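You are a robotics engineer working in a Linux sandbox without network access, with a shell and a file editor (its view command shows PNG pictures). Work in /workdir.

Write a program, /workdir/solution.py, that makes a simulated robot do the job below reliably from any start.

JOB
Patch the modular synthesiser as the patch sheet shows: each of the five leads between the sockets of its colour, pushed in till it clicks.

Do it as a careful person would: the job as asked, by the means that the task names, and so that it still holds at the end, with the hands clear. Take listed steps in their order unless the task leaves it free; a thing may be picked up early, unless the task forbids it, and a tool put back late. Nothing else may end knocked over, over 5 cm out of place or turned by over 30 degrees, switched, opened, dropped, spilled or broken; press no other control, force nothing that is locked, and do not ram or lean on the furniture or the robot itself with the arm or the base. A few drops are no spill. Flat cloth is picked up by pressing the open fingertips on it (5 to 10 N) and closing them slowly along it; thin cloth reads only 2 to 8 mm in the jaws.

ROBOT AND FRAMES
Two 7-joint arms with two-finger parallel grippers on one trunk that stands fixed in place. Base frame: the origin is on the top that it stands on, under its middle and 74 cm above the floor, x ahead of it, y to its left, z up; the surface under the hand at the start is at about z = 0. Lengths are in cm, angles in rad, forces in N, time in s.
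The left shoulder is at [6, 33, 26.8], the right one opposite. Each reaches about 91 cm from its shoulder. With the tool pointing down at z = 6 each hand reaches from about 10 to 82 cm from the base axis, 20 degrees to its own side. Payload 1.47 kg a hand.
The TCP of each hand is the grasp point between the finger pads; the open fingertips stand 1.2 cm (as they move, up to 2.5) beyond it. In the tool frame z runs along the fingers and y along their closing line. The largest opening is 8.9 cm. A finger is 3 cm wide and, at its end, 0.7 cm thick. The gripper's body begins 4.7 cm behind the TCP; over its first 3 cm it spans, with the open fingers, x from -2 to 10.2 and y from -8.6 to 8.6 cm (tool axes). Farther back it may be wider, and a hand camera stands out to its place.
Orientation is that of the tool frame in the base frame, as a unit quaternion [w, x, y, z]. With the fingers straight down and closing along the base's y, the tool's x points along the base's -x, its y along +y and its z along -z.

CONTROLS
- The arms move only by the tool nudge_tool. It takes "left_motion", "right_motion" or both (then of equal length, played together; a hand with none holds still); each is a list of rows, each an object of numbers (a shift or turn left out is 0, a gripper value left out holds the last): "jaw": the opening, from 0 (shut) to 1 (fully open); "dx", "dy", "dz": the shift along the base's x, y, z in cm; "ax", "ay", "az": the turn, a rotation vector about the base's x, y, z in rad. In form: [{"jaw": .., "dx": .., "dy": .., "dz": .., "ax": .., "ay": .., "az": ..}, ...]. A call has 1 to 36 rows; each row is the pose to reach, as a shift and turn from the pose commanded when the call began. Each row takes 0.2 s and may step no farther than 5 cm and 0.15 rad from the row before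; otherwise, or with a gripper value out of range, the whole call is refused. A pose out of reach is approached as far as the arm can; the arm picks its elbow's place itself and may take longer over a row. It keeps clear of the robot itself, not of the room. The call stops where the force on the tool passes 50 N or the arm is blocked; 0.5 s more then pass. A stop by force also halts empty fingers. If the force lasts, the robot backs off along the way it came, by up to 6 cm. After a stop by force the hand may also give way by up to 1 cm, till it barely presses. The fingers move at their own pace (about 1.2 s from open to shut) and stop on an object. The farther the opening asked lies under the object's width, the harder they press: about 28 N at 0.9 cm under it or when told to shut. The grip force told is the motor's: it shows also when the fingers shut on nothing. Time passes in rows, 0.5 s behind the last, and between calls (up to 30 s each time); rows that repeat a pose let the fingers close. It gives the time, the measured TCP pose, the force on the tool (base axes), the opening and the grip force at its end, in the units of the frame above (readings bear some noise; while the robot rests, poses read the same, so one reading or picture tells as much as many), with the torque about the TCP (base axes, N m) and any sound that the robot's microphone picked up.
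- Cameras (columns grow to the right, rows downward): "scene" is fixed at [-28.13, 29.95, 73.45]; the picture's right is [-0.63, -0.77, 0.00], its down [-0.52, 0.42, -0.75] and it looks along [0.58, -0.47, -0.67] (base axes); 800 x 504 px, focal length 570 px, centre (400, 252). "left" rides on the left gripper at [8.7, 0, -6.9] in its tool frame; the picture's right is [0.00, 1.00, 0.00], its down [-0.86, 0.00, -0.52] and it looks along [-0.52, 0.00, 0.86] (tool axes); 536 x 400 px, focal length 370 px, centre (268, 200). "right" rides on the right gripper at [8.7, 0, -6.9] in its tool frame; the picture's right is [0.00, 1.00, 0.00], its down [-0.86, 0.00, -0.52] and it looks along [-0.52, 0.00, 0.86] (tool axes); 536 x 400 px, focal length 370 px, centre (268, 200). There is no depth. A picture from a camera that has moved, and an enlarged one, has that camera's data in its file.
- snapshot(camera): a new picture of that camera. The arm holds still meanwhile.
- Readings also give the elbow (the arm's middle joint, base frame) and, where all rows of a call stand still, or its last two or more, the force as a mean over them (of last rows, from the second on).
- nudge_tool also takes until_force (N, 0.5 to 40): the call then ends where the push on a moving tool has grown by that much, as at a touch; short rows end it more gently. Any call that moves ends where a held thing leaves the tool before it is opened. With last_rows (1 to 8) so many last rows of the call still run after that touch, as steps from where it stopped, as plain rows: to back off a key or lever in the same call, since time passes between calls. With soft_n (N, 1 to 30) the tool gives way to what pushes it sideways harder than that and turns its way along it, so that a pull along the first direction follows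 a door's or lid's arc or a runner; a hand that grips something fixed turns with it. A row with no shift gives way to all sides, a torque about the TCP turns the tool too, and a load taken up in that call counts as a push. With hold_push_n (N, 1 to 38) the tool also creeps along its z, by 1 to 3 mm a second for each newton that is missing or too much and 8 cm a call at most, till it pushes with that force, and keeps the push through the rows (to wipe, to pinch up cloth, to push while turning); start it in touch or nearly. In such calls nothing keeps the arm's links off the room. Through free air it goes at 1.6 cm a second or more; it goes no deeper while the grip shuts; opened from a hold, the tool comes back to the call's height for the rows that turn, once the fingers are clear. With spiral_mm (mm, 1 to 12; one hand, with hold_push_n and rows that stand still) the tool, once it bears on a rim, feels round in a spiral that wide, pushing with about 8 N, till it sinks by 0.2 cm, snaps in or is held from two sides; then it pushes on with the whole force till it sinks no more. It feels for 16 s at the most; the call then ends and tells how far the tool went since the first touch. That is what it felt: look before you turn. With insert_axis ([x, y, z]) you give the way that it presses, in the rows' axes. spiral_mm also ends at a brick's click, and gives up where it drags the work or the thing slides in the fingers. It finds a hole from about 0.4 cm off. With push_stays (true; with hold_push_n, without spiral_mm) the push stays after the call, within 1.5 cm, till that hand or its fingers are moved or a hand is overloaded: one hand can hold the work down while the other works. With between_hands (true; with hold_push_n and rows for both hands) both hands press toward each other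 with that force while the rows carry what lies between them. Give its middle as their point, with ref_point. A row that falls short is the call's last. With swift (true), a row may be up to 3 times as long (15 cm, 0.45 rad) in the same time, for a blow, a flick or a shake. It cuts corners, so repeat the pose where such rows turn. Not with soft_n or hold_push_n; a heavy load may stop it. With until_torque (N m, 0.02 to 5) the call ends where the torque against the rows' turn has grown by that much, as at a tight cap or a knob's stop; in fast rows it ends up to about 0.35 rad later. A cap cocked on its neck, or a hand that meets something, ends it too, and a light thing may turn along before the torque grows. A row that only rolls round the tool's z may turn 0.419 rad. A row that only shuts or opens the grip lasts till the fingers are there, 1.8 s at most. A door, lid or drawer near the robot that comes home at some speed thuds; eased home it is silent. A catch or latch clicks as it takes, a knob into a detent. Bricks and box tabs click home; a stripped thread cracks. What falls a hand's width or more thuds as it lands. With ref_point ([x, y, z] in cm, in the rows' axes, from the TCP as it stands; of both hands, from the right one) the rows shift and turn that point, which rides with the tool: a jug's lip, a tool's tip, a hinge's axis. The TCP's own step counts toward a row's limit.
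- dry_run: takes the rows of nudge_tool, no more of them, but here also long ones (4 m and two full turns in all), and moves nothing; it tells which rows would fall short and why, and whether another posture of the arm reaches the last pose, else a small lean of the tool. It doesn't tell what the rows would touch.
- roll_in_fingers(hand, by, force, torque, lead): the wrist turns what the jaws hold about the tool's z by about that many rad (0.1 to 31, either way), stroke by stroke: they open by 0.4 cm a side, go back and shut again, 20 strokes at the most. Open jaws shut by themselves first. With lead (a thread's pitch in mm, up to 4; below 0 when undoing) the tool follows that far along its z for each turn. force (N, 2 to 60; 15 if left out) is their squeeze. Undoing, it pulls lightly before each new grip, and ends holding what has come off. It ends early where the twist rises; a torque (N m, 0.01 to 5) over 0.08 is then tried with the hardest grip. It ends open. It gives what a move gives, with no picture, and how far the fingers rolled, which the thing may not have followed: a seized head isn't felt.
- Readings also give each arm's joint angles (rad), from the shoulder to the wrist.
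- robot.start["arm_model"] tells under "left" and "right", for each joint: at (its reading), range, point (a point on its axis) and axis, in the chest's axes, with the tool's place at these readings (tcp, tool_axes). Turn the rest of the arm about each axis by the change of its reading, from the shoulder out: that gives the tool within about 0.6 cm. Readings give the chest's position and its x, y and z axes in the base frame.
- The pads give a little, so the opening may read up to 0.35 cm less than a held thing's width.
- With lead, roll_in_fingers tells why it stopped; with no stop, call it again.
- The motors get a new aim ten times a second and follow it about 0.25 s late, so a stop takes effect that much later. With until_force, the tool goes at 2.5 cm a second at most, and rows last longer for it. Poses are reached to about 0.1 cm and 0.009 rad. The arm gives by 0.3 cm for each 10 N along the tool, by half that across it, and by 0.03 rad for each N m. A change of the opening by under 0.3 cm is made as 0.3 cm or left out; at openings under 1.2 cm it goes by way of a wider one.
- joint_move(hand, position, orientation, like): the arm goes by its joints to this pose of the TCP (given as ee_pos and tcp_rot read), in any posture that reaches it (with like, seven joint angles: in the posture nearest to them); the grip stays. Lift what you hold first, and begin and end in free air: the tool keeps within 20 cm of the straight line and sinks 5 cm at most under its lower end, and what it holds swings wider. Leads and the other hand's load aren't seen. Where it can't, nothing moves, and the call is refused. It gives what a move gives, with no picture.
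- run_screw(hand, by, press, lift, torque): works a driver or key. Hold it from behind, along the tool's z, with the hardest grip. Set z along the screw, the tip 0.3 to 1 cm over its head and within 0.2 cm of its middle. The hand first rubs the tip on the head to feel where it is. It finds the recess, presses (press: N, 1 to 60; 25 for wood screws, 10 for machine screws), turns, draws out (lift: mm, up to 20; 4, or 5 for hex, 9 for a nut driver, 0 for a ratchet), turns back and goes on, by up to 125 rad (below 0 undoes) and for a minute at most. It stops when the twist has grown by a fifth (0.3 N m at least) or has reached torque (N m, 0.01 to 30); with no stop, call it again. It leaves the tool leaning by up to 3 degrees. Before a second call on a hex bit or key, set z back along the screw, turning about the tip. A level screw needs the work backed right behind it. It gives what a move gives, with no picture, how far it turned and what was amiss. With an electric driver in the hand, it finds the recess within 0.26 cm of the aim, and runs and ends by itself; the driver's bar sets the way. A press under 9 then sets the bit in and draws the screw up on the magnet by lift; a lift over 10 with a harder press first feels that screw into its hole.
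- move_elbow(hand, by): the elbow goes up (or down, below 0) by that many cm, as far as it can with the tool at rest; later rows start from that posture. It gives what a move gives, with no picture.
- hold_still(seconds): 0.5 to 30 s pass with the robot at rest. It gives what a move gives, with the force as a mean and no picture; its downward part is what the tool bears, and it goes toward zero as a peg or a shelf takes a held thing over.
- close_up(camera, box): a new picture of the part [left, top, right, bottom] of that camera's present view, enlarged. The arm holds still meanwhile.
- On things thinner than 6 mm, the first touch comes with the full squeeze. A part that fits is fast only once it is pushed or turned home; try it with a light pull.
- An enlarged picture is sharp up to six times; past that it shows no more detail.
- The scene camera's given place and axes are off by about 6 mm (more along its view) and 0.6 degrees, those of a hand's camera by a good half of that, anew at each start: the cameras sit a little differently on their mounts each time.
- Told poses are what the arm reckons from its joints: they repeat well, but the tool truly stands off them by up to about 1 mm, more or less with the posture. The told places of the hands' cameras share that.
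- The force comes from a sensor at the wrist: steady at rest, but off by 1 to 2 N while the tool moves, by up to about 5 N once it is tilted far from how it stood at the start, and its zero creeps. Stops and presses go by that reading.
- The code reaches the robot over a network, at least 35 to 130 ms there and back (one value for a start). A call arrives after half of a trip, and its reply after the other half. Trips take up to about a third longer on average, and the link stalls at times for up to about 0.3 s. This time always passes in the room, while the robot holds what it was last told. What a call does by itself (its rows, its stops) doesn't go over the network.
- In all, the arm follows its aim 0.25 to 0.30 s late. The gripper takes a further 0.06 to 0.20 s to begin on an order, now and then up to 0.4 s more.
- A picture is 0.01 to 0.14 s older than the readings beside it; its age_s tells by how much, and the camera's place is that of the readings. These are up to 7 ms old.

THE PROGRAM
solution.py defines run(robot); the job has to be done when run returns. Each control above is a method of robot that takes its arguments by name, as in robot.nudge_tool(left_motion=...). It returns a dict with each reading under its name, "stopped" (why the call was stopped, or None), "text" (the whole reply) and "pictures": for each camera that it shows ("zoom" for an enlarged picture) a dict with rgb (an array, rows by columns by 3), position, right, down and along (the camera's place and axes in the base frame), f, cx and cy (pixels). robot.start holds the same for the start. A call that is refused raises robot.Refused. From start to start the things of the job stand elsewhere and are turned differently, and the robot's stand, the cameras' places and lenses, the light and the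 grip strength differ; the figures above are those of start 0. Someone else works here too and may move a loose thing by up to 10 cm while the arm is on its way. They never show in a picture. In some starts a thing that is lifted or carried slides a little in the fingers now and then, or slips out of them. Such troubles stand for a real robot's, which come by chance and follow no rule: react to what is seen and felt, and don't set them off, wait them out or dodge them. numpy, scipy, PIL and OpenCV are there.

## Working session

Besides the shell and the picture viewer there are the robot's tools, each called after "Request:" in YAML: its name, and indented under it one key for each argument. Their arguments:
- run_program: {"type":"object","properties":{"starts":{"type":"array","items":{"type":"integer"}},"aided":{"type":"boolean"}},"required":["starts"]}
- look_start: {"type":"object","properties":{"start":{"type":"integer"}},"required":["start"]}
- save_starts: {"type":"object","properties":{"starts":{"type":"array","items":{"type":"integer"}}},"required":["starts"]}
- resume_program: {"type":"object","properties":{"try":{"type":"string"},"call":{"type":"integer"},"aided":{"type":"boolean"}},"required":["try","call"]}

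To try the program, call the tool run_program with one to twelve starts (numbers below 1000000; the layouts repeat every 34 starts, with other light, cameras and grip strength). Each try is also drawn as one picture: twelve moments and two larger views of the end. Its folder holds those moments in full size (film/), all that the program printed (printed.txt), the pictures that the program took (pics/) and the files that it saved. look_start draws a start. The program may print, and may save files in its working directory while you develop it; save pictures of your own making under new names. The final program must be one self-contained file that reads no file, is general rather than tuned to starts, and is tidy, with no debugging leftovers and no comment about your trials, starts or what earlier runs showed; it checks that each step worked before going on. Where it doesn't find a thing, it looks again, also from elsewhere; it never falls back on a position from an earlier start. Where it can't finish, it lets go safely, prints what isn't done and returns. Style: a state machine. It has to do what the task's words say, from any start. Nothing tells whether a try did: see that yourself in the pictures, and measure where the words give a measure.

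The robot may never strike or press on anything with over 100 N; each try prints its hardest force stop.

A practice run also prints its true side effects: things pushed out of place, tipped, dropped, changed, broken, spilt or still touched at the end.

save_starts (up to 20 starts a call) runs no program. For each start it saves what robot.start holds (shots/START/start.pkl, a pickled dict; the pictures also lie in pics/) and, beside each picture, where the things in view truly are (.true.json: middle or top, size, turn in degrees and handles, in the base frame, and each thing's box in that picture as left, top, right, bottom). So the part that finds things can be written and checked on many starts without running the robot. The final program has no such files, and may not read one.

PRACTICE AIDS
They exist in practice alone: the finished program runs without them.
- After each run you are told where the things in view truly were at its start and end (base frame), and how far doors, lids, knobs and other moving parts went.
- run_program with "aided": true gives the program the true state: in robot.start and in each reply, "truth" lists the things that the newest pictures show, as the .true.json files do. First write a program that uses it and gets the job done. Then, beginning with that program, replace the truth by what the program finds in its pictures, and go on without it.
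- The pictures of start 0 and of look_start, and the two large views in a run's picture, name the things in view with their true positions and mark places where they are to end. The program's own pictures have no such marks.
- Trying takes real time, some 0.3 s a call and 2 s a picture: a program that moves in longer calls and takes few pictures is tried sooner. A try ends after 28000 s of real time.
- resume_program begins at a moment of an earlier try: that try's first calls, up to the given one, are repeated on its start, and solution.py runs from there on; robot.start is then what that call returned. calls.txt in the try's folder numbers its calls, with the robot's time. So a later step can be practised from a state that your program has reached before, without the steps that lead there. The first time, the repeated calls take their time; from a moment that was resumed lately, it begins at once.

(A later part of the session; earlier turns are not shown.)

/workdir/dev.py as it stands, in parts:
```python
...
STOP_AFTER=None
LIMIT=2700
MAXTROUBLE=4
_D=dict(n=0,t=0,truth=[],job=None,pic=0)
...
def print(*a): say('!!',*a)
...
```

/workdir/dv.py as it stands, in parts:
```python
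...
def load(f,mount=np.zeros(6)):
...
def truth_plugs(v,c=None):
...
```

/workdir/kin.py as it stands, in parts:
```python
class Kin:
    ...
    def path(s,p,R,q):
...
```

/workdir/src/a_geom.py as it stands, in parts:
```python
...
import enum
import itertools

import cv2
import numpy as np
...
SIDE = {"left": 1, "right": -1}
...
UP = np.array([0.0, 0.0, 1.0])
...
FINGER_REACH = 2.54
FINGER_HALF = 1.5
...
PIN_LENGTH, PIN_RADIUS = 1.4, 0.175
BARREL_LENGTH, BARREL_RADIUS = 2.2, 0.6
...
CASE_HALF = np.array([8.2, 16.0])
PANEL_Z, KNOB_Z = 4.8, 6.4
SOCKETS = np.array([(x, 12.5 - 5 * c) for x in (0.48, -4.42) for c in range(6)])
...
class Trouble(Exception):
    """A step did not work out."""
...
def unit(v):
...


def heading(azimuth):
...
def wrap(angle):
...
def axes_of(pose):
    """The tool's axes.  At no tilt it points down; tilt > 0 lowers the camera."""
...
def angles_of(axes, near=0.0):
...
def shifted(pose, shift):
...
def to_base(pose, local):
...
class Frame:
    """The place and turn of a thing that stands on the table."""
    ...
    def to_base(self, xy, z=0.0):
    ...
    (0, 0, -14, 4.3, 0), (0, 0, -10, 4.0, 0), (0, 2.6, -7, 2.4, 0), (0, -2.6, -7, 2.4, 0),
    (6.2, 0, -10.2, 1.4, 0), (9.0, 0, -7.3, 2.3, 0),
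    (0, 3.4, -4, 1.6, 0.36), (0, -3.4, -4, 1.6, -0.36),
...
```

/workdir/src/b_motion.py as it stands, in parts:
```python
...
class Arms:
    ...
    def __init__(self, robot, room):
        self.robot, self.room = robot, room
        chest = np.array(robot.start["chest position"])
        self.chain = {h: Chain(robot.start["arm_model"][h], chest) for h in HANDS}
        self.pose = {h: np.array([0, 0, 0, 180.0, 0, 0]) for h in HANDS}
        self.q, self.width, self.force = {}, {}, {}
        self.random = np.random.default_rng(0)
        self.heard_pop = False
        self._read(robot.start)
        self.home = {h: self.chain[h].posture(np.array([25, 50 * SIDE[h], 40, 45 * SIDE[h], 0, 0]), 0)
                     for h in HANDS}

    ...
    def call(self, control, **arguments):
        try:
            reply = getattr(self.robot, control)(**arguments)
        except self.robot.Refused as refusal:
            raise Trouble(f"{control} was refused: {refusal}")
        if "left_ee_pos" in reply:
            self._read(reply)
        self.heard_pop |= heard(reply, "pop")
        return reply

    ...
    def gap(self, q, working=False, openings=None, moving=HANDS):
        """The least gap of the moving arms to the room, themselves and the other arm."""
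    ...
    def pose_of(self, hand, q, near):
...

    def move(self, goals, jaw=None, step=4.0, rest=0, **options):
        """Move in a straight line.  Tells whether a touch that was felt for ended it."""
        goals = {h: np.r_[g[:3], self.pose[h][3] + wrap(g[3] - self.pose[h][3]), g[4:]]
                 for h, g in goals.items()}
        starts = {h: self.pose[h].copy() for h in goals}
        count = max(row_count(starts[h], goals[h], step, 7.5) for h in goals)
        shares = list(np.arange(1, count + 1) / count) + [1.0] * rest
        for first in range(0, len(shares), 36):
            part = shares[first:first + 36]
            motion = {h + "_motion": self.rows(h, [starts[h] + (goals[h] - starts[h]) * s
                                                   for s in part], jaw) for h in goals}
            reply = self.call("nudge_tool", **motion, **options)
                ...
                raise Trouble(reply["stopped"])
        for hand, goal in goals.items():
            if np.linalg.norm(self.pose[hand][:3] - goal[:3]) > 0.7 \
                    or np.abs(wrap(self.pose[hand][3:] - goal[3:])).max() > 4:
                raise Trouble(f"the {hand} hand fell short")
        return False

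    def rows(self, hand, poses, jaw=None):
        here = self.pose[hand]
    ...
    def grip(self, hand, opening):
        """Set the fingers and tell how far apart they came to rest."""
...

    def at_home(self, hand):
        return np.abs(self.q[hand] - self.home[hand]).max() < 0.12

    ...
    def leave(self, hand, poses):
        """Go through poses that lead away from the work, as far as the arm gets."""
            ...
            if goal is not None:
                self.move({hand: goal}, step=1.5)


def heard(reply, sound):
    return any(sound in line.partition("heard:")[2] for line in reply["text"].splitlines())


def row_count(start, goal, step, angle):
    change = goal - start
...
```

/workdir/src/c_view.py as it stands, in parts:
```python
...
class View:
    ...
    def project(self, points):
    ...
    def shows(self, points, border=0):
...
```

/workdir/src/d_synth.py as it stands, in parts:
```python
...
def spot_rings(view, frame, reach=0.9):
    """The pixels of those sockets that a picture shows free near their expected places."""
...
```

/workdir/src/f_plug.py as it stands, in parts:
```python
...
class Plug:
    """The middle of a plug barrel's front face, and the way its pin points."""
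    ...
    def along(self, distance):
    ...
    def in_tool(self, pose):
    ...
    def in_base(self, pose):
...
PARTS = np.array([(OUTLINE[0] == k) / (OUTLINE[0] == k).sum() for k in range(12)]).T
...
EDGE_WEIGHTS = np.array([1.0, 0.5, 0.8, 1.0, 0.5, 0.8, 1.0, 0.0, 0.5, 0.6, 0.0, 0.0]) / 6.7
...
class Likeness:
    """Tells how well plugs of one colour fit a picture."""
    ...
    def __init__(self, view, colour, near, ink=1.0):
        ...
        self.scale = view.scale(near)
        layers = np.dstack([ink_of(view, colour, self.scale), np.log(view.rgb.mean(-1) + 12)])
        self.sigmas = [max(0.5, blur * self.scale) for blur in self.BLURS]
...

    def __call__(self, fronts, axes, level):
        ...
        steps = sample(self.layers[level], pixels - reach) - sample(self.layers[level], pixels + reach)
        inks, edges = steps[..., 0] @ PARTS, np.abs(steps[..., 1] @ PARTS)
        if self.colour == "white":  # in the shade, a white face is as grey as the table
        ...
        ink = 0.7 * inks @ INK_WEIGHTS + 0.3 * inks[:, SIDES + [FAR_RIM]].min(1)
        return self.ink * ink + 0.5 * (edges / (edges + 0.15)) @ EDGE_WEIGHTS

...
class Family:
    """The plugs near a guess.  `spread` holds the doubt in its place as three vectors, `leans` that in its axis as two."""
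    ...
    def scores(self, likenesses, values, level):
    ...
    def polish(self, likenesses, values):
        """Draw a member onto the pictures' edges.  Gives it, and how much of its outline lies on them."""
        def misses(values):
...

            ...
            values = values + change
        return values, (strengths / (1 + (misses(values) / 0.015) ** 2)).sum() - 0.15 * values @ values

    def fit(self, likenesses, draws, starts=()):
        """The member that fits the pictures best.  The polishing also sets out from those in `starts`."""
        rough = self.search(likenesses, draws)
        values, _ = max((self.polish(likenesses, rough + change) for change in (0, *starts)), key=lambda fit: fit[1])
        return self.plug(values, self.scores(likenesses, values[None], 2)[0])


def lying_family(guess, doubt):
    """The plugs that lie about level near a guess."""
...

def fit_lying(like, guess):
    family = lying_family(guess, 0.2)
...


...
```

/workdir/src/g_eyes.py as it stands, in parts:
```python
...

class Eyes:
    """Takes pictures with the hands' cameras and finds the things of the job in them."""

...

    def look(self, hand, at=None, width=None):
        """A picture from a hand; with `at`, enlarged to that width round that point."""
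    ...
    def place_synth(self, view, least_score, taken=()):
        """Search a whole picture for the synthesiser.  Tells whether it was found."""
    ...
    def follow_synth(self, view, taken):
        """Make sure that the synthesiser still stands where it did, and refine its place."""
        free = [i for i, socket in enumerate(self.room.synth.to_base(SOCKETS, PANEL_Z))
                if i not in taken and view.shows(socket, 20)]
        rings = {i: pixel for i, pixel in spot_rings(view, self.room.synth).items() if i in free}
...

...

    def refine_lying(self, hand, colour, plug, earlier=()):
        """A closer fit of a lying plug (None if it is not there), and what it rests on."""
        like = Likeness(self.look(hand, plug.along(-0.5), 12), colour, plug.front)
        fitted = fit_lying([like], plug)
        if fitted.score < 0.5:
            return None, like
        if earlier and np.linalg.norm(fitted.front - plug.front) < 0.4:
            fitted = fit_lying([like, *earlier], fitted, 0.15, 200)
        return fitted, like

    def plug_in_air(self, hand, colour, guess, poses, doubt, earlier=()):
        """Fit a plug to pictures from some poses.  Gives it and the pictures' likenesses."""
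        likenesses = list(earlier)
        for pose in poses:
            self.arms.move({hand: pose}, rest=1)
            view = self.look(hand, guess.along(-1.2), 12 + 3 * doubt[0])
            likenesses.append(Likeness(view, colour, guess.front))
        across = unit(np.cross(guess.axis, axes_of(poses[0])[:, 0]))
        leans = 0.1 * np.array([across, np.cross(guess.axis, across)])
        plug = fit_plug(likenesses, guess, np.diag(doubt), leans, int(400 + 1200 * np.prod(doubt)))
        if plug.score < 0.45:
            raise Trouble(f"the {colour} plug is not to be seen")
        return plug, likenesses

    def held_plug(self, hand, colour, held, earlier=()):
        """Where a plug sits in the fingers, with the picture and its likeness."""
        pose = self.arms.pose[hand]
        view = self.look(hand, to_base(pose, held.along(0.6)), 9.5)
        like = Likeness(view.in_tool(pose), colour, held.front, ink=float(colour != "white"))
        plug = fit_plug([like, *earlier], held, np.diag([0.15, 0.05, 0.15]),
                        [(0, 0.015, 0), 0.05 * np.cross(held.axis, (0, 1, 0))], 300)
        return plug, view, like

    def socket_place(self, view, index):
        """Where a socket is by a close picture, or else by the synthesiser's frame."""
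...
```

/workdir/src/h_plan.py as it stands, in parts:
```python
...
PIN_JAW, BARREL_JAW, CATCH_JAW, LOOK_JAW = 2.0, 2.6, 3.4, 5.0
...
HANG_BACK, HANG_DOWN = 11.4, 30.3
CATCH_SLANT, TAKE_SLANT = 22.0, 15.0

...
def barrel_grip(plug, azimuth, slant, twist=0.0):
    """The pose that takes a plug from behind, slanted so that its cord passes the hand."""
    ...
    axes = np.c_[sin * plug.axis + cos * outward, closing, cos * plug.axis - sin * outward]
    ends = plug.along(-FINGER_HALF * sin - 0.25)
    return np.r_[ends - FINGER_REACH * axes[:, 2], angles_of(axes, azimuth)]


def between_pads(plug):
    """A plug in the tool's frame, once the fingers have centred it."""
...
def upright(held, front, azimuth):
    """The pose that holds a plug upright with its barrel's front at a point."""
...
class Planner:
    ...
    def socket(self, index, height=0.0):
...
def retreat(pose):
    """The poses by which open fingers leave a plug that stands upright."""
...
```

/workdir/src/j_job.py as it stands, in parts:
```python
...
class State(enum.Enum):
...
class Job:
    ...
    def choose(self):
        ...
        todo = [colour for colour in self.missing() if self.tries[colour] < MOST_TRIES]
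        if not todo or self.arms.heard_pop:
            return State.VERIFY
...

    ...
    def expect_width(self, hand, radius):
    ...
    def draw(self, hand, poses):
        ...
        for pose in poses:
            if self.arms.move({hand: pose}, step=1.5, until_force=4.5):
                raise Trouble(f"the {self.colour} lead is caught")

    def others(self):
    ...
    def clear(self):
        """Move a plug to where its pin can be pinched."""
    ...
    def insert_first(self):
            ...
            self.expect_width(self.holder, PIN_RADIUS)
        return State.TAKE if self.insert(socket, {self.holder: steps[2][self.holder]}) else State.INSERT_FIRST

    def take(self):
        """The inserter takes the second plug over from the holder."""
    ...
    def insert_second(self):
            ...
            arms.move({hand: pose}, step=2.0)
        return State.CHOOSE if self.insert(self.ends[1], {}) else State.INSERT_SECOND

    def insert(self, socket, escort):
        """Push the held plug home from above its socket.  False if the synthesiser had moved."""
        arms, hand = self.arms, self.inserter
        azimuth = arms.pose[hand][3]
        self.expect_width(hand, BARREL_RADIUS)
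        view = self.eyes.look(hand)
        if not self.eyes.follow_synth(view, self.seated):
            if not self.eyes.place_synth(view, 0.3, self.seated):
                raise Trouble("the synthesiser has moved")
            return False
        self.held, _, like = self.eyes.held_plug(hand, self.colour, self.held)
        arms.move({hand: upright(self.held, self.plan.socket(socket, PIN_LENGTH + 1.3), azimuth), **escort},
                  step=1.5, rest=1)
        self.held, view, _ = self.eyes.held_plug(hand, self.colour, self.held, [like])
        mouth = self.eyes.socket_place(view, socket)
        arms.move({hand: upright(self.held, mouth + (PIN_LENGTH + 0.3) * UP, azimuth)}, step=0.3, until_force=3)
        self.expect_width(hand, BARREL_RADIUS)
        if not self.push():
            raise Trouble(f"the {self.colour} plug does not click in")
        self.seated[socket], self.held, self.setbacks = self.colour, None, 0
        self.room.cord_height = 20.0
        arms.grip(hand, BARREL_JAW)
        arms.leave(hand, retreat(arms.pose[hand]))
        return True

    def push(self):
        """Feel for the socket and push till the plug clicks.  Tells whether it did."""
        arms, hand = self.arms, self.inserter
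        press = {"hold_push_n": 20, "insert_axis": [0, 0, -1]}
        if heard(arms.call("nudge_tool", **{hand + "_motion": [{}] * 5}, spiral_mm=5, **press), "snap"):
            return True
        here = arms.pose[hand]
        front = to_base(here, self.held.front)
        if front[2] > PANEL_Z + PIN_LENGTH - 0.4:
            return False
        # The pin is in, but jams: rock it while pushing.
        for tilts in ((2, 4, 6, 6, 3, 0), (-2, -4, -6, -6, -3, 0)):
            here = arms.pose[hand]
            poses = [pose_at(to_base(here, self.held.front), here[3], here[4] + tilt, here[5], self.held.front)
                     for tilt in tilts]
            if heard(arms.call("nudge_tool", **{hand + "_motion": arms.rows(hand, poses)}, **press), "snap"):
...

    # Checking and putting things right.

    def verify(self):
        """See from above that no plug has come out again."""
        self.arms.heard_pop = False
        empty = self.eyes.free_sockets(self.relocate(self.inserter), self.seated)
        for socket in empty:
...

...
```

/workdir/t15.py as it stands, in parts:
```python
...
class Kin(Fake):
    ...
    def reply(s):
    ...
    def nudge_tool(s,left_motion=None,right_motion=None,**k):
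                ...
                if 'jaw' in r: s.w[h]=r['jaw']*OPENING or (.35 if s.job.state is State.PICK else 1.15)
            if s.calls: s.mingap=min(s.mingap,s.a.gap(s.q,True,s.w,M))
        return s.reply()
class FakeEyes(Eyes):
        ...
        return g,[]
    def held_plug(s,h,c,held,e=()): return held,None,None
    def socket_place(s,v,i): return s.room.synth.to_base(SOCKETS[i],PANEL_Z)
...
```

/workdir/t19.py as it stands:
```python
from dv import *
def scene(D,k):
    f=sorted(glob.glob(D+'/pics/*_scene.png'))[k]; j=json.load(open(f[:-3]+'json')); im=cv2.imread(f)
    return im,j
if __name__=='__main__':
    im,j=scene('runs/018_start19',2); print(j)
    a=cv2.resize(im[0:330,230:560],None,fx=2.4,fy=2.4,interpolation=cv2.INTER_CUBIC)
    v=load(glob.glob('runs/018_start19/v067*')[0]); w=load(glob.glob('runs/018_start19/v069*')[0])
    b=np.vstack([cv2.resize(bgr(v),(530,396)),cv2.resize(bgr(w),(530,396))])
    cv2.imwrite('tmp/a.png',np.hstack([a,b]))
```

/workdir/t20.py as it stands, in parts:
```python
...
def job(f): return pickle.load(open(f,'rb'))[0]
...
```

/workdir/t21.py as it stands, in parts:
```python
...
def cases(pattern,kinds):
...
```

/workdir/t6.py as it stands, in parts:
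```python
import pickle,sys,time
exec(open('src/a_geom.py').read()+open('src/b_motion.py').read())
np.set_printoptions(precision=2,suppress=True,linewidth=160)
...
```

View /workdir/tmp/a.png

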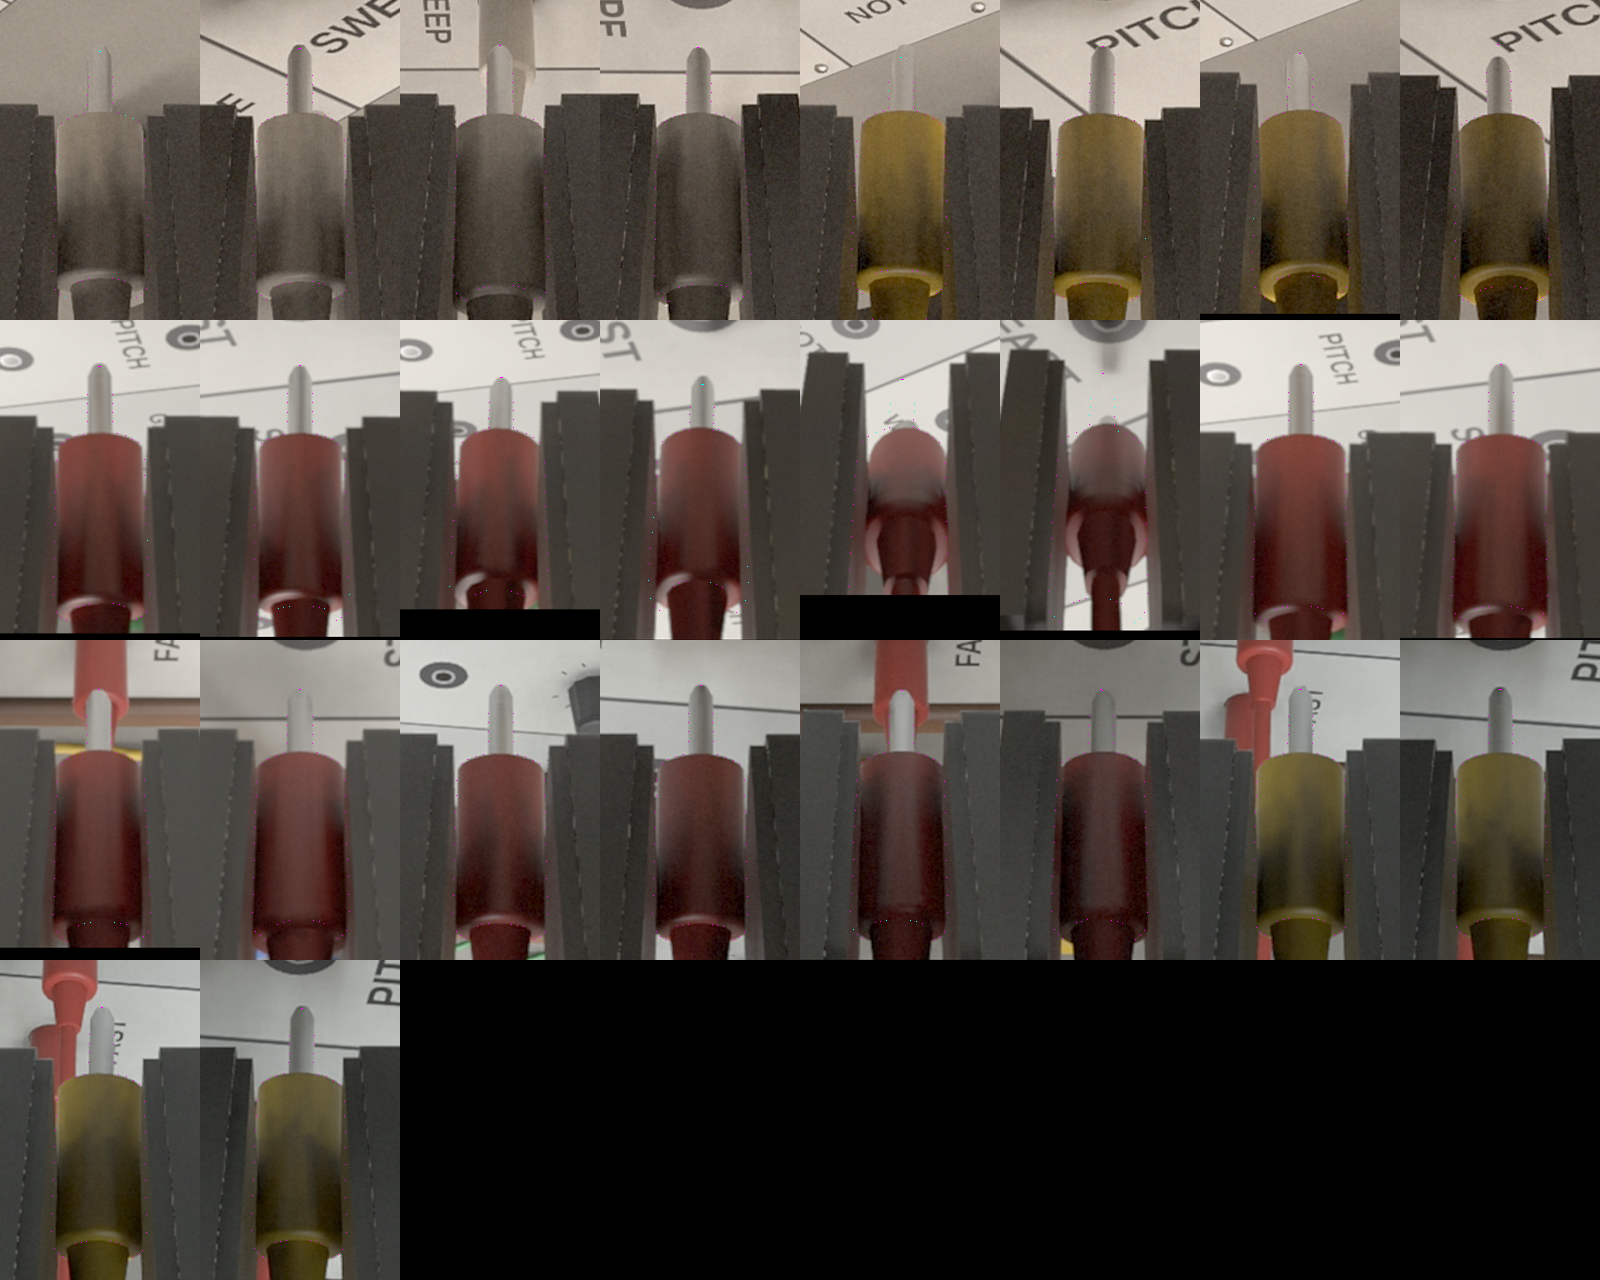

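```bash
cd /workdir && grep -n "^10[0-9]\|^11[0-9]\|^12[0-9]" runs/018_start4/calls.txt | cut -c1-150 | tail -12; cat > t24.py <<'E'
from t20 import *
D='runs/018_start19/'
v=load(sorted(glob.glob(D+'v10[0-9]_*'))[0]); fr=Frame(*v.d['synth']); rings=spot_rings(v,fr); print(v.d['synth'],list(rings),[i for i,s in enumerate(fr.to_base(SOCKETS,PANEL_Z)) if v.shows(s,20)])
a=bgr(v)
for s in fr.to_base(SOCKETS,PANEL_Z): cv2.circle(a,pt(v.project(s)),3,(255,0,255),-1)
F=sorted(glob.glob(D+'v66*catch_white*')); print(F)
ims=[a]+[bgr(load(f)) for f in F[:2]]
cv2.imwrite('tmp/a.png',np.hstack(ims))
j=job('runs/018_start4/job104.pk'); print(j.arms.pose,j.arms.q, j.arms.gap(j.arms.q,True))
j=job('runs/018_start1/job262.pk'); print(j.arms.pose,j.arms.q, j.arms.gap(j.arms.q,True))
E
python t24.py
```

```text
101:101 179.0 s hold_still
102:102 180.6 s nudge_tool
103:103 181.9 s nudge_tool
104:104 182.0 s snapshot
105:105 183.6 s hold_still
106:106 184.9 s nudge_tool
107:107 185.8 s nudge_tool
108:108 185.9 s snapshot
109:109 187.5 s hold_still
110:110 188.8 s nudge_tool
111:111 189.6 s nudge_tool
112:112 189.7 s snapshot
(np.float64(22.95521526990238), np.float64(9.745836535313554), np.float64(-7.040364513184108)) [0, 1, 2, 6, 7, 10, 11] [0, 1, 2, 3, 4, 5, 6, 7, 8, 9, 10, 11]
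['runs/018_start19/v666_catch_white.pkl', 'runs/018_start19/v668_catch_white.pkl']
{'left': array([ 24.97,  49.99,  39.97, 405.18,  -0.06,   0.15]), 'right': array([ 14.11, -25.53,   9.  , 169.97, -38.2 ,  -0.19])} {'left': array([-0.7 , -0.71, -0.02,  2.15, -0.01,  1.7 ,  0.07]), 'right': array([ 0.43, -0.53, -0.23,  2.99,  0.15,  1.29, -2.79])} 1.3123852325828314
{'left': array([26.47,  5.6 , 33.3 , 90.4 ,  0.08, -0.08]), 'right': array([  28.18,   -7.48,    7.71, -392.71,   24.17,   -0.37])} {'left': array([ 0.73, -0.47,  0.15,  2.18,  0.07,  1.42,  2.44]), 'right': array([ 0.93, -0.05, -0.27,  2.59,  0.54,  0.82,  0.81])} 0.18810010515020492
```

View /workdir/tmp/a.png

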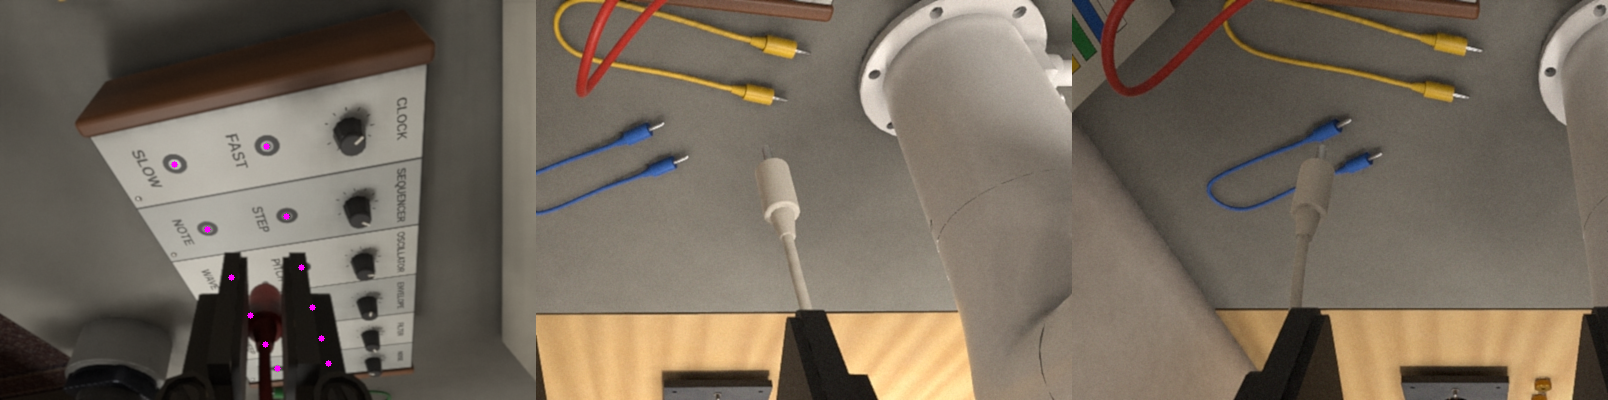

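```bash
cd /workdir && python - <<'E'
def sub(p,*pairs):
    s=open(p).read()
    for a,b in pairs:
        assert a in s,(p,a); s=s.replace(a,b)
    open(p,'w').write(s)
def between(p,a,b,new):
    s=open(p).read(); i=s.index(a); j=s.index(b,i) if b else len(s); open(p,'w').write(s[:i]+new+s[j:])
open('ed.py','w').write('''def sub(p,*pairs):
    s=open(p).read()
    for a,b in pairs:
        assert a in s,(p,a); s=s.replace(a,b)
    open(p,'w').write(s)
def between(p,a,b,new):
    s=open(p).read(); i=s.index(a); j=s.index(b,i) if b else len(s); open(p,'w').write(s[:i]+new+s[j:])
''')
sub('src/a_geom.py',("(6.2, 0, -10.2, 1.4, 0), (9.0","(-3.8, 0, -10.2, 2.2, 0), (6.2, 0, -10.2, 1.4, 0), (9.0"),
    ("PANEL_Z, KNOB_Z = 4.8, 6.4","PANEL_Z, KNOB_Z = 4.8, 6.4  # the panel's height is that of the sockets' nuts\nNUT_HEIGHT = 0.25"))
sub('src/b_motion.py',("self.heard_pop = False","self.sounds = set()"),
 ('''        self.heard_pop |= heard(reply, "pop")
''','''        self.sounds.update(re.findall(r"\\w+", " ".join(re.findall(r"heard:(.*)", reply["text"]))))
'''),
 ('''

def heard(reply, sound):
    return any(sound in line.partition("heard:")[2] for line in reply["text"].splitlines())
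''',''),
 ("def move(self, goals, jaw=None, step=4.0, rest=0, **options):","def move(self, goals, jaw=None, step=4.0, rest=0, attempts=2, **options):"),
 ('''        for hand, goal in goals.items():
            if np.linalg.norm(self.pose[hand][:3] - goal[:3]) > 0.7 \\
                    or np.abs(wrap(self.pose[hand][3:] - goal[3:])).max() > 4:
                raise Trouble(f"the {hand} hand fell short")
        return False''','''        for hand, goal in goals.items():
            if attempts and (np.linalg.norm(self.pose[hand][:3] - goal[:3]) > 0.5
                             or np.abs(wrap(self.pose[hand][3:] - goal[3:])).max() > 3):
                if attempts == 1:
                    raise Trouble(f"the {hand} hand fell short")
                return self.move(goals, jaw, step, rest, attempts - 1, **options)
        return False'''),
 ("self.move({hand: goal}, step=1.5)","self.move({hand: goal}, step=1.5, attempts=0)"),
 ('''    def at_home(self''','''    def press(self, hand, force, rows=5, **options):
        """Push straight down for a while."""
        self.call("nudge_tool", **{hand + "_motion": [{}] * rows}, hold_push_n=force, insert_axis=[0, 0, -1], **options)

    def at_home(self'''))
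sub('src/a_geom.py',("import itertools\n","import itertools\nimport re\n"))
sub('src/f_plug.py',("np.log(view.rgb.mean(-1) + 12)])","np.log(view.rgb + 12)])"),
 ("inks, edges = steps[..., 0] @ PARTS, np.abs(steps[..., 1] @ PARTS)","steps = np.moveaxis(steps, -1, 0) @ PARTS\n        inks, edges = steps[0], np.abs(steps[1:]).max(0)"),
 ("return self.ink * ink + 0.5 * (edges / (edges + 0.15)) @ EDGE_WEIGHTS","return self.ink * ink + (1 - self.ink / 2) * (edges / (edges + 0.05 + 0.1 * self.ink)) @ EDGE_WEIGHTS"))
between('src/g_eyes.py','    def refine_lying','    def socket_place','''    def refine_lying(self, hand, colour, plug, earlier=()):
        """A closer fit of a lying plug (None if it is not there), and what it rests on."""
        like = Likeness(self.look(hand, plug.along(-0.5), 12), colour, plug.front)
        fitted = lying_family(plug, 0.4).fit([like], 600, np.outer((0.5, 1.0, 1.5), (1, 0, 0, 0, 0)))
        if fitted.score < 0.5:
            return None, like
        if earlier and np.linalg.norm(fitted.front - plug.front) < 0.4:
            family = lying_family(fitted, 0.2)
            fitted = family.plug(family.polish([like, *earlier], np.zeros(5))[0], fitted.score)
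        return fitted, like

    def plug_in_air(self, hand, colour, guess, poses, doubt, earlier=()):
        """Fit a plug to pictures from some poses.  Gives it and the pictures' likenesses."""
        likenesses = list(earlier)
        for pose in poses:
            self.arms.move({hand: pose}, rest=1)
            view = self.look(hand, guess.along(-1.2), 11 + 3 * doubt[0])
            likenesses.append(Likeness(view, colour, guess.front, 0.3 if colour == "white" else 1.0))
        plug = airborne_family(guess, doubt).fit(likenesses, int(400 + 1500 * np.prod(doubt)))
        if plug.score < 0.45:
            raise Trouble(f"the {colour} plug is not to be seen")
        return plug, likenesses

    def held_plug(self, hand, colour, held, tip_level=None):
        """Where a plug sits in the fingers, and the picture.

        One camera tells its distance poorly; the height of its tip, if known, settles that.
        """
        pose = self.arms.pose[hand]
        view = self.look(hand, to_base(pose, held.along(-0.3)), 9.0)
        like = Likeness(view.in_tool(pose), colour, held.front, 0.0 if colour == "white" else 0.5)
        return fit_held(like, held, pose, tip_level), view

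''')
sub('src/f_plug.py',('''def fit_lying(like''','''def airborne_family(guess, doubt):
    across = unit(np.cross(guess.axis, (1, 0, 0)))
    return Family(guess, np.diag(doubt), 0.1 * np.array([across, np.cross(guess.axis, across)]))


def fit_held(like, held, pose, tip_level):
    """Fit a plug between the pads of a hand, in that hand's frame."""
    closing = np.array([0.0, 1.0, 0.0])
    steady, doubt = unit(held.along(PIN_LENGTH) - like.view.place), 0.08
    if tip_level is not None:
        sight, steady, doubt = steady, UP @ axes_of(pose), 0.02
        rise = tip_level - to_base(pose, held.along(PIN_LENGTH))[2]
        held = Plug(held.front + sight * rise / (sight @ steady), held.axis)
    family = Family(held, [doubt * steady, 0.05 * closing, 0.3 * np.cross(steady, closing)],
                    [0.015 * closing, 0.1 * np.cross(held.axis, closing)])
    return family.fit([like], 600, np.outer((-2, -1, 1, 2), (0, 0, 0, 0, 1)))


def fit_lying(like'''))
sub('src/g_eyes.py',('''                if i not in taken and view.shows(socket, 20)]''','''                if i not in taken and view.shows(socket, 20) and view.project(socket)[1] < FINGERS_ROW]'''),
 ("class Eyes:","FINGERS_ROW = 235  # below this row of a hand's picture, the fingers hide things\n\n\nclass Eyes:"))
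sub('src/h_plan.py',("CATCH_SLANT, TAKE_SLANT = 22.0, 15.0","CATCH_SLANT, TAKE_SLANT = 24.0, 15.0"),
 ('''    ends = plug.along(-FINGER_HALF * sin - 0.25)
    return np.r_[ends - FINGER_REACH * axes[:, 2], angles_of(axes, azimuth)]''','''    aside = 0.5 * (slant >= CATCH_SLANT)
    ends = plug.along(-(FINGER_HALF + aside) * sin - 0.2)
    return np.r_[ends - axes @ (-aside, 0, FINGER_REACH), angles_of(axes, azimuth)]'''))
J='src/j_job.py'
sub(J,("if not todo or self.arms.heard_pop:",'if not todo or "pop" in self.arms.sounds:'),
 ("        self.arms.heard_pop = False\n        empty",'        self.arms.sounds.clear()\n        empty'),
 ("        arms.heard_pop = False\n",'        arms.sounds.discard("pop")\n'),
 ('''            if self.arms.move({hand: pose}, step=1.5, until_force=4.5):
                raise Trouble(f"the {self.colour} lead is caught")
''','''            stops = []
            while self.arms.move({hand: pose}, step=1.5, until_force=4.5):
                stops.append(self.arms.pose[hand][:3])
                if len(stops) > 6 or len(stops) > 1 and np.linalg.norm(stops[-1] - stops[-2]) < 1.5:
                    raise Trouble(f"the {self.colour} lead is caught")
'''),
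 ('''        return State.TAKE if self.insert(socket, {self.holder: steps[2][self.holder]}) else State.INSERT_FIRST
''','''        self.insert(socket, {self.holder: steps[2][self.holder]})
        return State.TAKE
'''),
 ('''        return State.CHOOSE if self.insert(self.ends[1], {}) else State.INSERT_SECOND
''','''        self.insert(self.ends[1], {})
        return State.CHOOSE
'''))
between(J,"    def insert(self, socket","    # Checking and putting",'''    def insert(self, socket, escort):
        """Push the held plug home from above its socket, and leave it."""
        arms, hand = self.arms, self.inserter
        self.expect_width(hand, BARREL_RADIUS)
        view = self.eyes.look(hand)
        if not self.eyes.follow_synth(view, self.seated):
            self.eyes.place_synth(view, 0.3, self.seated)
            raise Trouble("the synthesiser has moved")
        mouth = self.aim(socket, escort)
        if not self.push(mouth):
            raise Trouble(f"the {self.colour} plug does not click in")
        self.seated[socket], self.held, self.setbacks = self.colour, None, 0
        self.room.cord_height = 20.0
        arms.grip(hand, BARREL_JAW)
        arms.leave(hand, retreat(arms.pose[hand]))

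    def aim(self, socket, escort):
        """Find where the pin's tip is, by a look and a touch on the panel.  Gives the socket's mouth."""
        arms, hand = self.arms, self.inserter
        azimuth = arms.pose[hand][3]

        def tip_at(point):
            return upright(self.held, point + PIN_LENGTH * UP, azimuth)

        self.held, _ = self.eyes.held_plug(hand, self.colour, self.held)
        spot = self.room.synth.to_base(SOCKETS[socket] - (1.4, 0), PANEL_Z - NUT_HEIGHT)
        if arms.move({hand: tip_at(spot + 1.2 * UP), **escort}, step=1.5, until_force=5):
            arms.move({hand: shifted(arms.pose[hand], 0.3 * UP)})
        if not arms.move({hand: tip_at(spot - 0.8 * UP)}, step=0.1, until_force=3):
            raise Trouble("the pin does not meet the panel")
        arms.press(hand, 2.5, 4)
        touch = arms.pose[hand]
        arms.move({hand: shifted(touch, self.plan.socket(socket, 1.0) - spot)}, step=0.6, rest=1)
        self.held, view = self.eyes.held_plug(hand, self.colour, self.held, spot[2] + arms.pose[hand][2] - touch[2])
        mouth = self.eyes.socket_place(view, socket)
        arms.move({hand: tip_at(mouth + 0.25 * UP)}, step=0.3, until_force=3)
        self.expect_width(hand, BARREL_RADIUS)
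        return mouth

    def push(self, mouth):
        """Feel for the socket and push till the plug clicks.  Tells whether it did."""
        arms, hand = self.arms, self.inserter
        arms.sounds.discard("snap")
        arms.press(hand, 20, spiral_mm=4)
        for attempt in range(5):
            plug = self.held.in_base(arms.pose[hand])
            if "snap" in arms.sounds or plug.along(PIN_LENGTH)[2] > PANEL_Z - 0.45:
                break
            if attempt % 2:
                # The pin is in but jams: let it right itself, and take it anew.
                arms.grip(hand, 1.9)
                standing = Plug(np.r_[mouth[:2], max(plug.front[2], PANEL_Z + 0.4)], -UP)
                arms.move({hand: barrel_grip(standing, arms.pose[hand][3], TAKE_SLANT)}, step=0.5, until_force=5)
                self.held = between_pads(standing.in_tool(arms.pose[hand]))
                arms.grip(hand, 0)
            arms.press(hand, 20 + 2 * attempt, 7)
        return "snap" in arms.sounds

''')
sub('dev.py',("MAXTROUBLE=4","MAXTROUBLE=5"),("LIMIT=2700","LIMIT=2400"))
sub('t15.py',("def held_plug(s,h,c,held,e=()): return held,None,None","def held_plug(s,h,c,held,e=()): return held,None"),
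 ("            if s.calls: s.mingap","            if k.get('until_force')==3 and s.job.state.name.startswith('INS') and s.job.held.in_base(s.a.pose_of(h,s.q[h],0)).along(1.4)[2]<4.55: return dict(s.reply(),stopped='touch')\n            if s.calls: s.mingap"))
E
cat > t25.py <<'E'
from t20 import *
from t21 import cases
D='runs/018_start19/'
V=[load(f) for f in sorted(glob.glob(D+'v6[6-9]*catch_white*'))]
for pair in (V[:2],V[2:4]):
    c=np.array(min(truth_plugs(pair[0]),key=lambda t:t['centre'][2])['centre']); g=Plug((22,c[1]-1,21.7),-UP)
    for ink in(1,.3,0):
        q=airborne_family(g,(2.2,2.2,.8)).fit([Likeness(v,'white',c,ink) for v in pair],6000); print(ink,'%.2f'%q.score,q.along(-.9)-c,q.axis)
for v,p,c in cases('runs/018_start*',('held_plug',)):
    col=v.d['colour']; like=Likeness(v,col,c,0. if col=='white' else .5)
    tip=to_base(v.pose,c)[2]-2.3*np.cos(np.radians(v.t['tilt']))
    out=''
    for lv in(None,tip):
        q=fit_held(like,p,v.pose,lv); e=(q.along(-.9)-c)@axes_of(v.pose).T
        out+=' | %.2f ahead %5.2f slant %4.1f tilt %2.0f/%d'%(q.score,e@heading(v.pose[3]),np.degrees(np.arctan2(q.axis[0],q.axis[2])),np.degrees(np.arccos(-(axes_of(v.pose)@q.axis)[2])),v.t['tilt'])
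    print(v.tag,col[0],out)
E
python t25.py; timeout 300 python t15.py "[21,0,19]"
```

```text
1 0.40 [-0.01 -0.08 -0.04] [ 0.05  0.06 -1.  ]
0.3 0.44 [-0.06 -0.01 -0.08] [-0.05  0.17 -0.99]
0 0.59 [-0.06 -0.01 -0.1 ] [-0.05  0.16 -0.99]
1 0.40 [-0.02 -0.11  0.01] [ 0.05  0.06 -1.  ]
0.3 0.39 [-0.04 -0.09  0.13] [-0.02  0.21 -0.98]
0 0.55 [-0.08 -0.13  0.03] [-0.04  0.14 -0.99]
018s1#173 w  | 0.57 ahead  0.02 slant 18.8 tilt  3/3 | 0.66 ahead  0.37 slant 23.3 tilt  1/3
018s1#175 w  | 0.84 ahead  0.57 slant 16.8 tilt  4/3 | 0.81 ahead  0.01 slant 24.2 tilt  3/3
018s1#201 w  | 0.84 ahead -0.19 slant 22.6 tilt  7/6 | 0.83 ahead  0.02 slant 20.5 tilt  5/6
018s1#203 w  | 0.64 ahead -0.12 slant 24.8 tilt  5/1 | 0.71 ahead  0.32 slant 21.7 tilt  2/1
018s1#243 y  | 0.63 ahead  0.66 slant 20.6 tilt  1/2 | 0.64 ahead -0.10 slant 23.7 tilt  2/2
018s1#245 y  | 0.65 ahead  0.57 slant 15.8 tilt  5/3 | 0.76 ahead  0.02 slant 22.5 tilt  2/3
018s1#255 y  | 0.49 ahead  0.20 slant 14.0 tilt  7/8 | 0.54 ahead -0.09 slant 15.4 tilt  6/8
018s1#257 y  | 0.60 ahead  0.12 slant 13.3 tilt  8/8 | 0.64 ahead -0.09 slant 24.7 tilt  3/8
018s19#77 r  | 0.67 ahead  0.69 slant 14.5 tilt  7/2 | 0.71 ahead  0.05 slant 22.0 tilt  1/2
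018s19#79 r  | 0.64 ahead  0.73 slant 13.9 tilt  7/2 | 0.68 ahead -0.05 slant 24.0 tilt  3/2
018s19#89 r  | 0.67 ahead  0.90 slant  9.6 tilt 12/11 | 0.67 ahead  0.02 slant 11.0 tilt 10/11
018s19#91 r  | 0.67 ahead  0.88 slant  9.6 tilt  4/3 | 0.64 ahead  0.14 slant  9.6 tilt  4/3
018s19#577 r  | 0.51 ahead  0.85 slant  3.3 tilt  7/30 | 0.51 ahead  0.20 slant  9.0 tilt  2/30
018s19#579 r  | 0.45 ahead  0.36 slant  4.5 tilt  4/28 | 0.39 ahead -0.57 slant -2.0 tilt 10/28
018s19#608 r  | 0.72 ahead -0.09 slant 23.1 tilt  1/1 | 0.73 ahead -0.04 slant 22.7 tilt  1/1
018s19#610 r  | 0.73 ahead -0.21 slant 23.9 tilt  2/0 | 0.70 ahead  0.10 slant 22.0 tilt  1/0
018s19#637 r  | 0.75 ahead -0.38 slant 17.6 tilt  3/1 | 0.74 ahead -0.07 slant 17.0 tilt  2/1
018s19#639 r  | 0.65 ahead -0.47 slant 19.8 tilt  4/0 | 0.61 ahead -0.07 slant 20.3 tilt  4/0
018s21#79 r  | 0.67 ahead  0.36 slant 17.3 tilt  5/2 | 0.72 ahead -0.15 slant 24.3 tilt  2/2
018s21#81 r  | 0.59 ahead  0.30 slant 17.7 tilt  4/3 | 0.69 ahead -0.15 slant 23.9 tilt  3/3
018s21#107 r  | 0.72 ahead -0.09 slant 18.4 tilt  3/2 | 0.73 ahead  0.22 slant 17.4 tilt  3/2
018s21#109 r  | 0.66 ahead -0.21 slant 14.8 tilt  2/1 | 0.68 ahead  0.10 slant 17.7 tilt  2/1
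018s21#236 y  | 0.64 ahead  0.41 slant 18.9 tilt  3/2 | 0.68 ahead -0.01 slant 23.6 tilt  2/2
018s21#238 y  | 0.66 ahead  0.33 slant 14.1 tilt  6/4 | 0.69 ahead  0.04 slant 23.0 tilt  2/4
018s21#250 y  | 0.69 ahead  0.15 slant 21.8 tilt  3/5 | 0.69 ahead  0.09 slant 22.6 tilt  3/5
018s21#252 y  | 0.70 ahead -0.07 slant 23.4 tilt  4/5 | 0.71 ahead -0.11 slant 24.3 tilt  5/5
21  rR wL yL gR *bL0/-38 bR | 564s 317c gap 0.3 cpu 5
 0  rR wL yR9/0 *gR0/-25 gR bL | 560s 313c gap 0.9 cpu 12
19  rR wL *yL0/-25 yL *gR0/-38 gL bL | 587s 330c gap 0.1 cpu 8
```

```bash
cd /workdir && python - <<'E'
from ed import *
sub('src/f_plug.py',('''        return values, (strengths / (1 + (misses(values) / 0.015) ** 2)).sum() - 0.15 * values @ values''',
'''        support = (strengths / (1 + (misses(values) / 0.015) ** 2)).sum() - 0.15 * values @ values
        return values, support / len(strengths)'''),
('''        values, _ = max((self.polish(likenesses, rough + change) for change in (0, *starts)), key=lambda fit: fit[1])
        return self.plug(values, self.scores(likenesses, values[None], 2)[0])''',
'''        values, support = max((self.polish(likenesses, rough + change) for change in (0, *starts)),
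                              key=lambda fit: fit[1])
        return self.plug(values, self.scores(likenesses, values[None], 2)[0] / 2 + support)'''),
("0.1 * np.cross(held.axis, closing)])","0.15 * np.cross(held.axis, closing)])"),
("np.outer((-2, -1, 1, 2), (0, 0, 0, 0, 1))","np.outer((-3, -2, -1.2, -0.6, 0.6, 1.2), (0, 0, 0, 0, 1))"))
between('src/f_plug.py','def airborne_family','def fit_held','''def fit_airborne(likenesses, guess, doubt):
    across = unit(np.cross(guess.axis, (1, 0, 0)))
    family = Family(guess, np.diag(doubt), 0.1 * np.array([across, np.cross(guess.axis, across)]))
    return family.fit(likenesses, int(400 + 1500 * np.prod(doubt)), np.r_[np.eye(5)[3:], -np.eye(5)[3:]])


''')
sub('src/g_eyes.py',("airborne_family(guess, doubt).fit(likenesses, int(400 + 1500 * np.prod(doubt)))","fit_airborne(likenesses, guess, doubt)"))
E
cat > t25.py <<'E'
from t20 import *
from t21 import cases
for D in sorted(glob.glob(sys.argv[1])):
    F=sorted(glob.glob(D+'/v*_catch_*'))+sorted(glob.glob(D+'/v*_take_*')); last=None; V=[]
    for f in F:
        n=int(os.path.basename(f)[1:4])
        if last and n-last==2 and len(V)==1:
            V.append(load(f)); col=V[0].d['colour']; T=truth_plugs(V[0]) or truth_plugs(V[1])
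            if not T: continue
            t=min(T,key=lambda t:np.linalg.norm(t['centre']-V[0].d['pose'][V[0].d['hand']][:3])); c=np.array(t['centre']); out=''
            ax=-UP if 'catch' in f else unit([0,-SIDE[V[0].d['hand']]*.87,-.5]); dbt=(2.2,2.2,.8) if 'catch' in f else (.35,)*3
            for ink in((1,.5,0) if col=='white' else (1,)):
                L=[Likeness(v,col,c,ink) for v in V]
                q=fit_airborne(L,Plug(c+.9*ax+np.array(dbt)*[.5,-.5,.3],ax),dbt); r=fit_airborne(L,Plug(c+[3,0,0],ax),(.7,.7,.7))
                out+=' | %.2f %s tilt %.0f/%d false %.2f'%(q.score,q.along(-.9)-c,np.degrees(np.arccos(-q.axis[2])),t['tilt'],r.score*(np.linalg.norm(r.front-q.front)>1))
            print(D[5:],os.path.basename(f)[:12],out)
        elif not last or n-last>2: V=[load(f)]
        last=n
E
python t25.py "runs/018*"
```

```text
018_start1 v163_catch_w  | 0.79 [0.02 0.02 0.01] tilt 4/4 false 0.19 | 0.79 [0.02 0.02 0.01] tilt 4/4 false 0.23 | 0.85 [0.02 0.02 0.01] tilt 4/4 false 0.00
018_start1 v233_catch_y  | 0.95 [-0.01  0.05 -0.02] tilt 4/5 false 0.17
018_start19 v067_catch_r  | 0.83 [-0.01 -0.08 -0.07] tilt 5/5 false 0.11
018_start19 v598_catch_r  | 0.69 [0.05 0.02 0.05] tilt 22/22 false 0.10
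018_start19 v668_catch_w  | 0.57 [-0.01 -0.09 -0.03] tilt 5/4 false 0.20 | 0.60 [-0.01 -0.1  -0.  ] tilt 4/4 false 0.25 | 0.45 [ 5.13 -5.79 -0.5 ] tilt 10/4 false 0.32
018_start19 v686_catch_w  | 0.56 [-0.02 -0.12  0.01] tilt 4/4 false 0.18 | 0.59 [-0.02 -0.12  0.01] tilt 4/4 false 0.26 | 0.68 [-0.02 -0.13  0.02] tilt 4/4 false 0.36
018_start21 v069_catch_r  | 0.79 [ 0.03 -0.23  0.05] tilt 5/4 false 0.17
018_start21 v226_catch_y  | 0.97 [-0.03  0.01 -0.05] tilt 5/5 false 0.15
```

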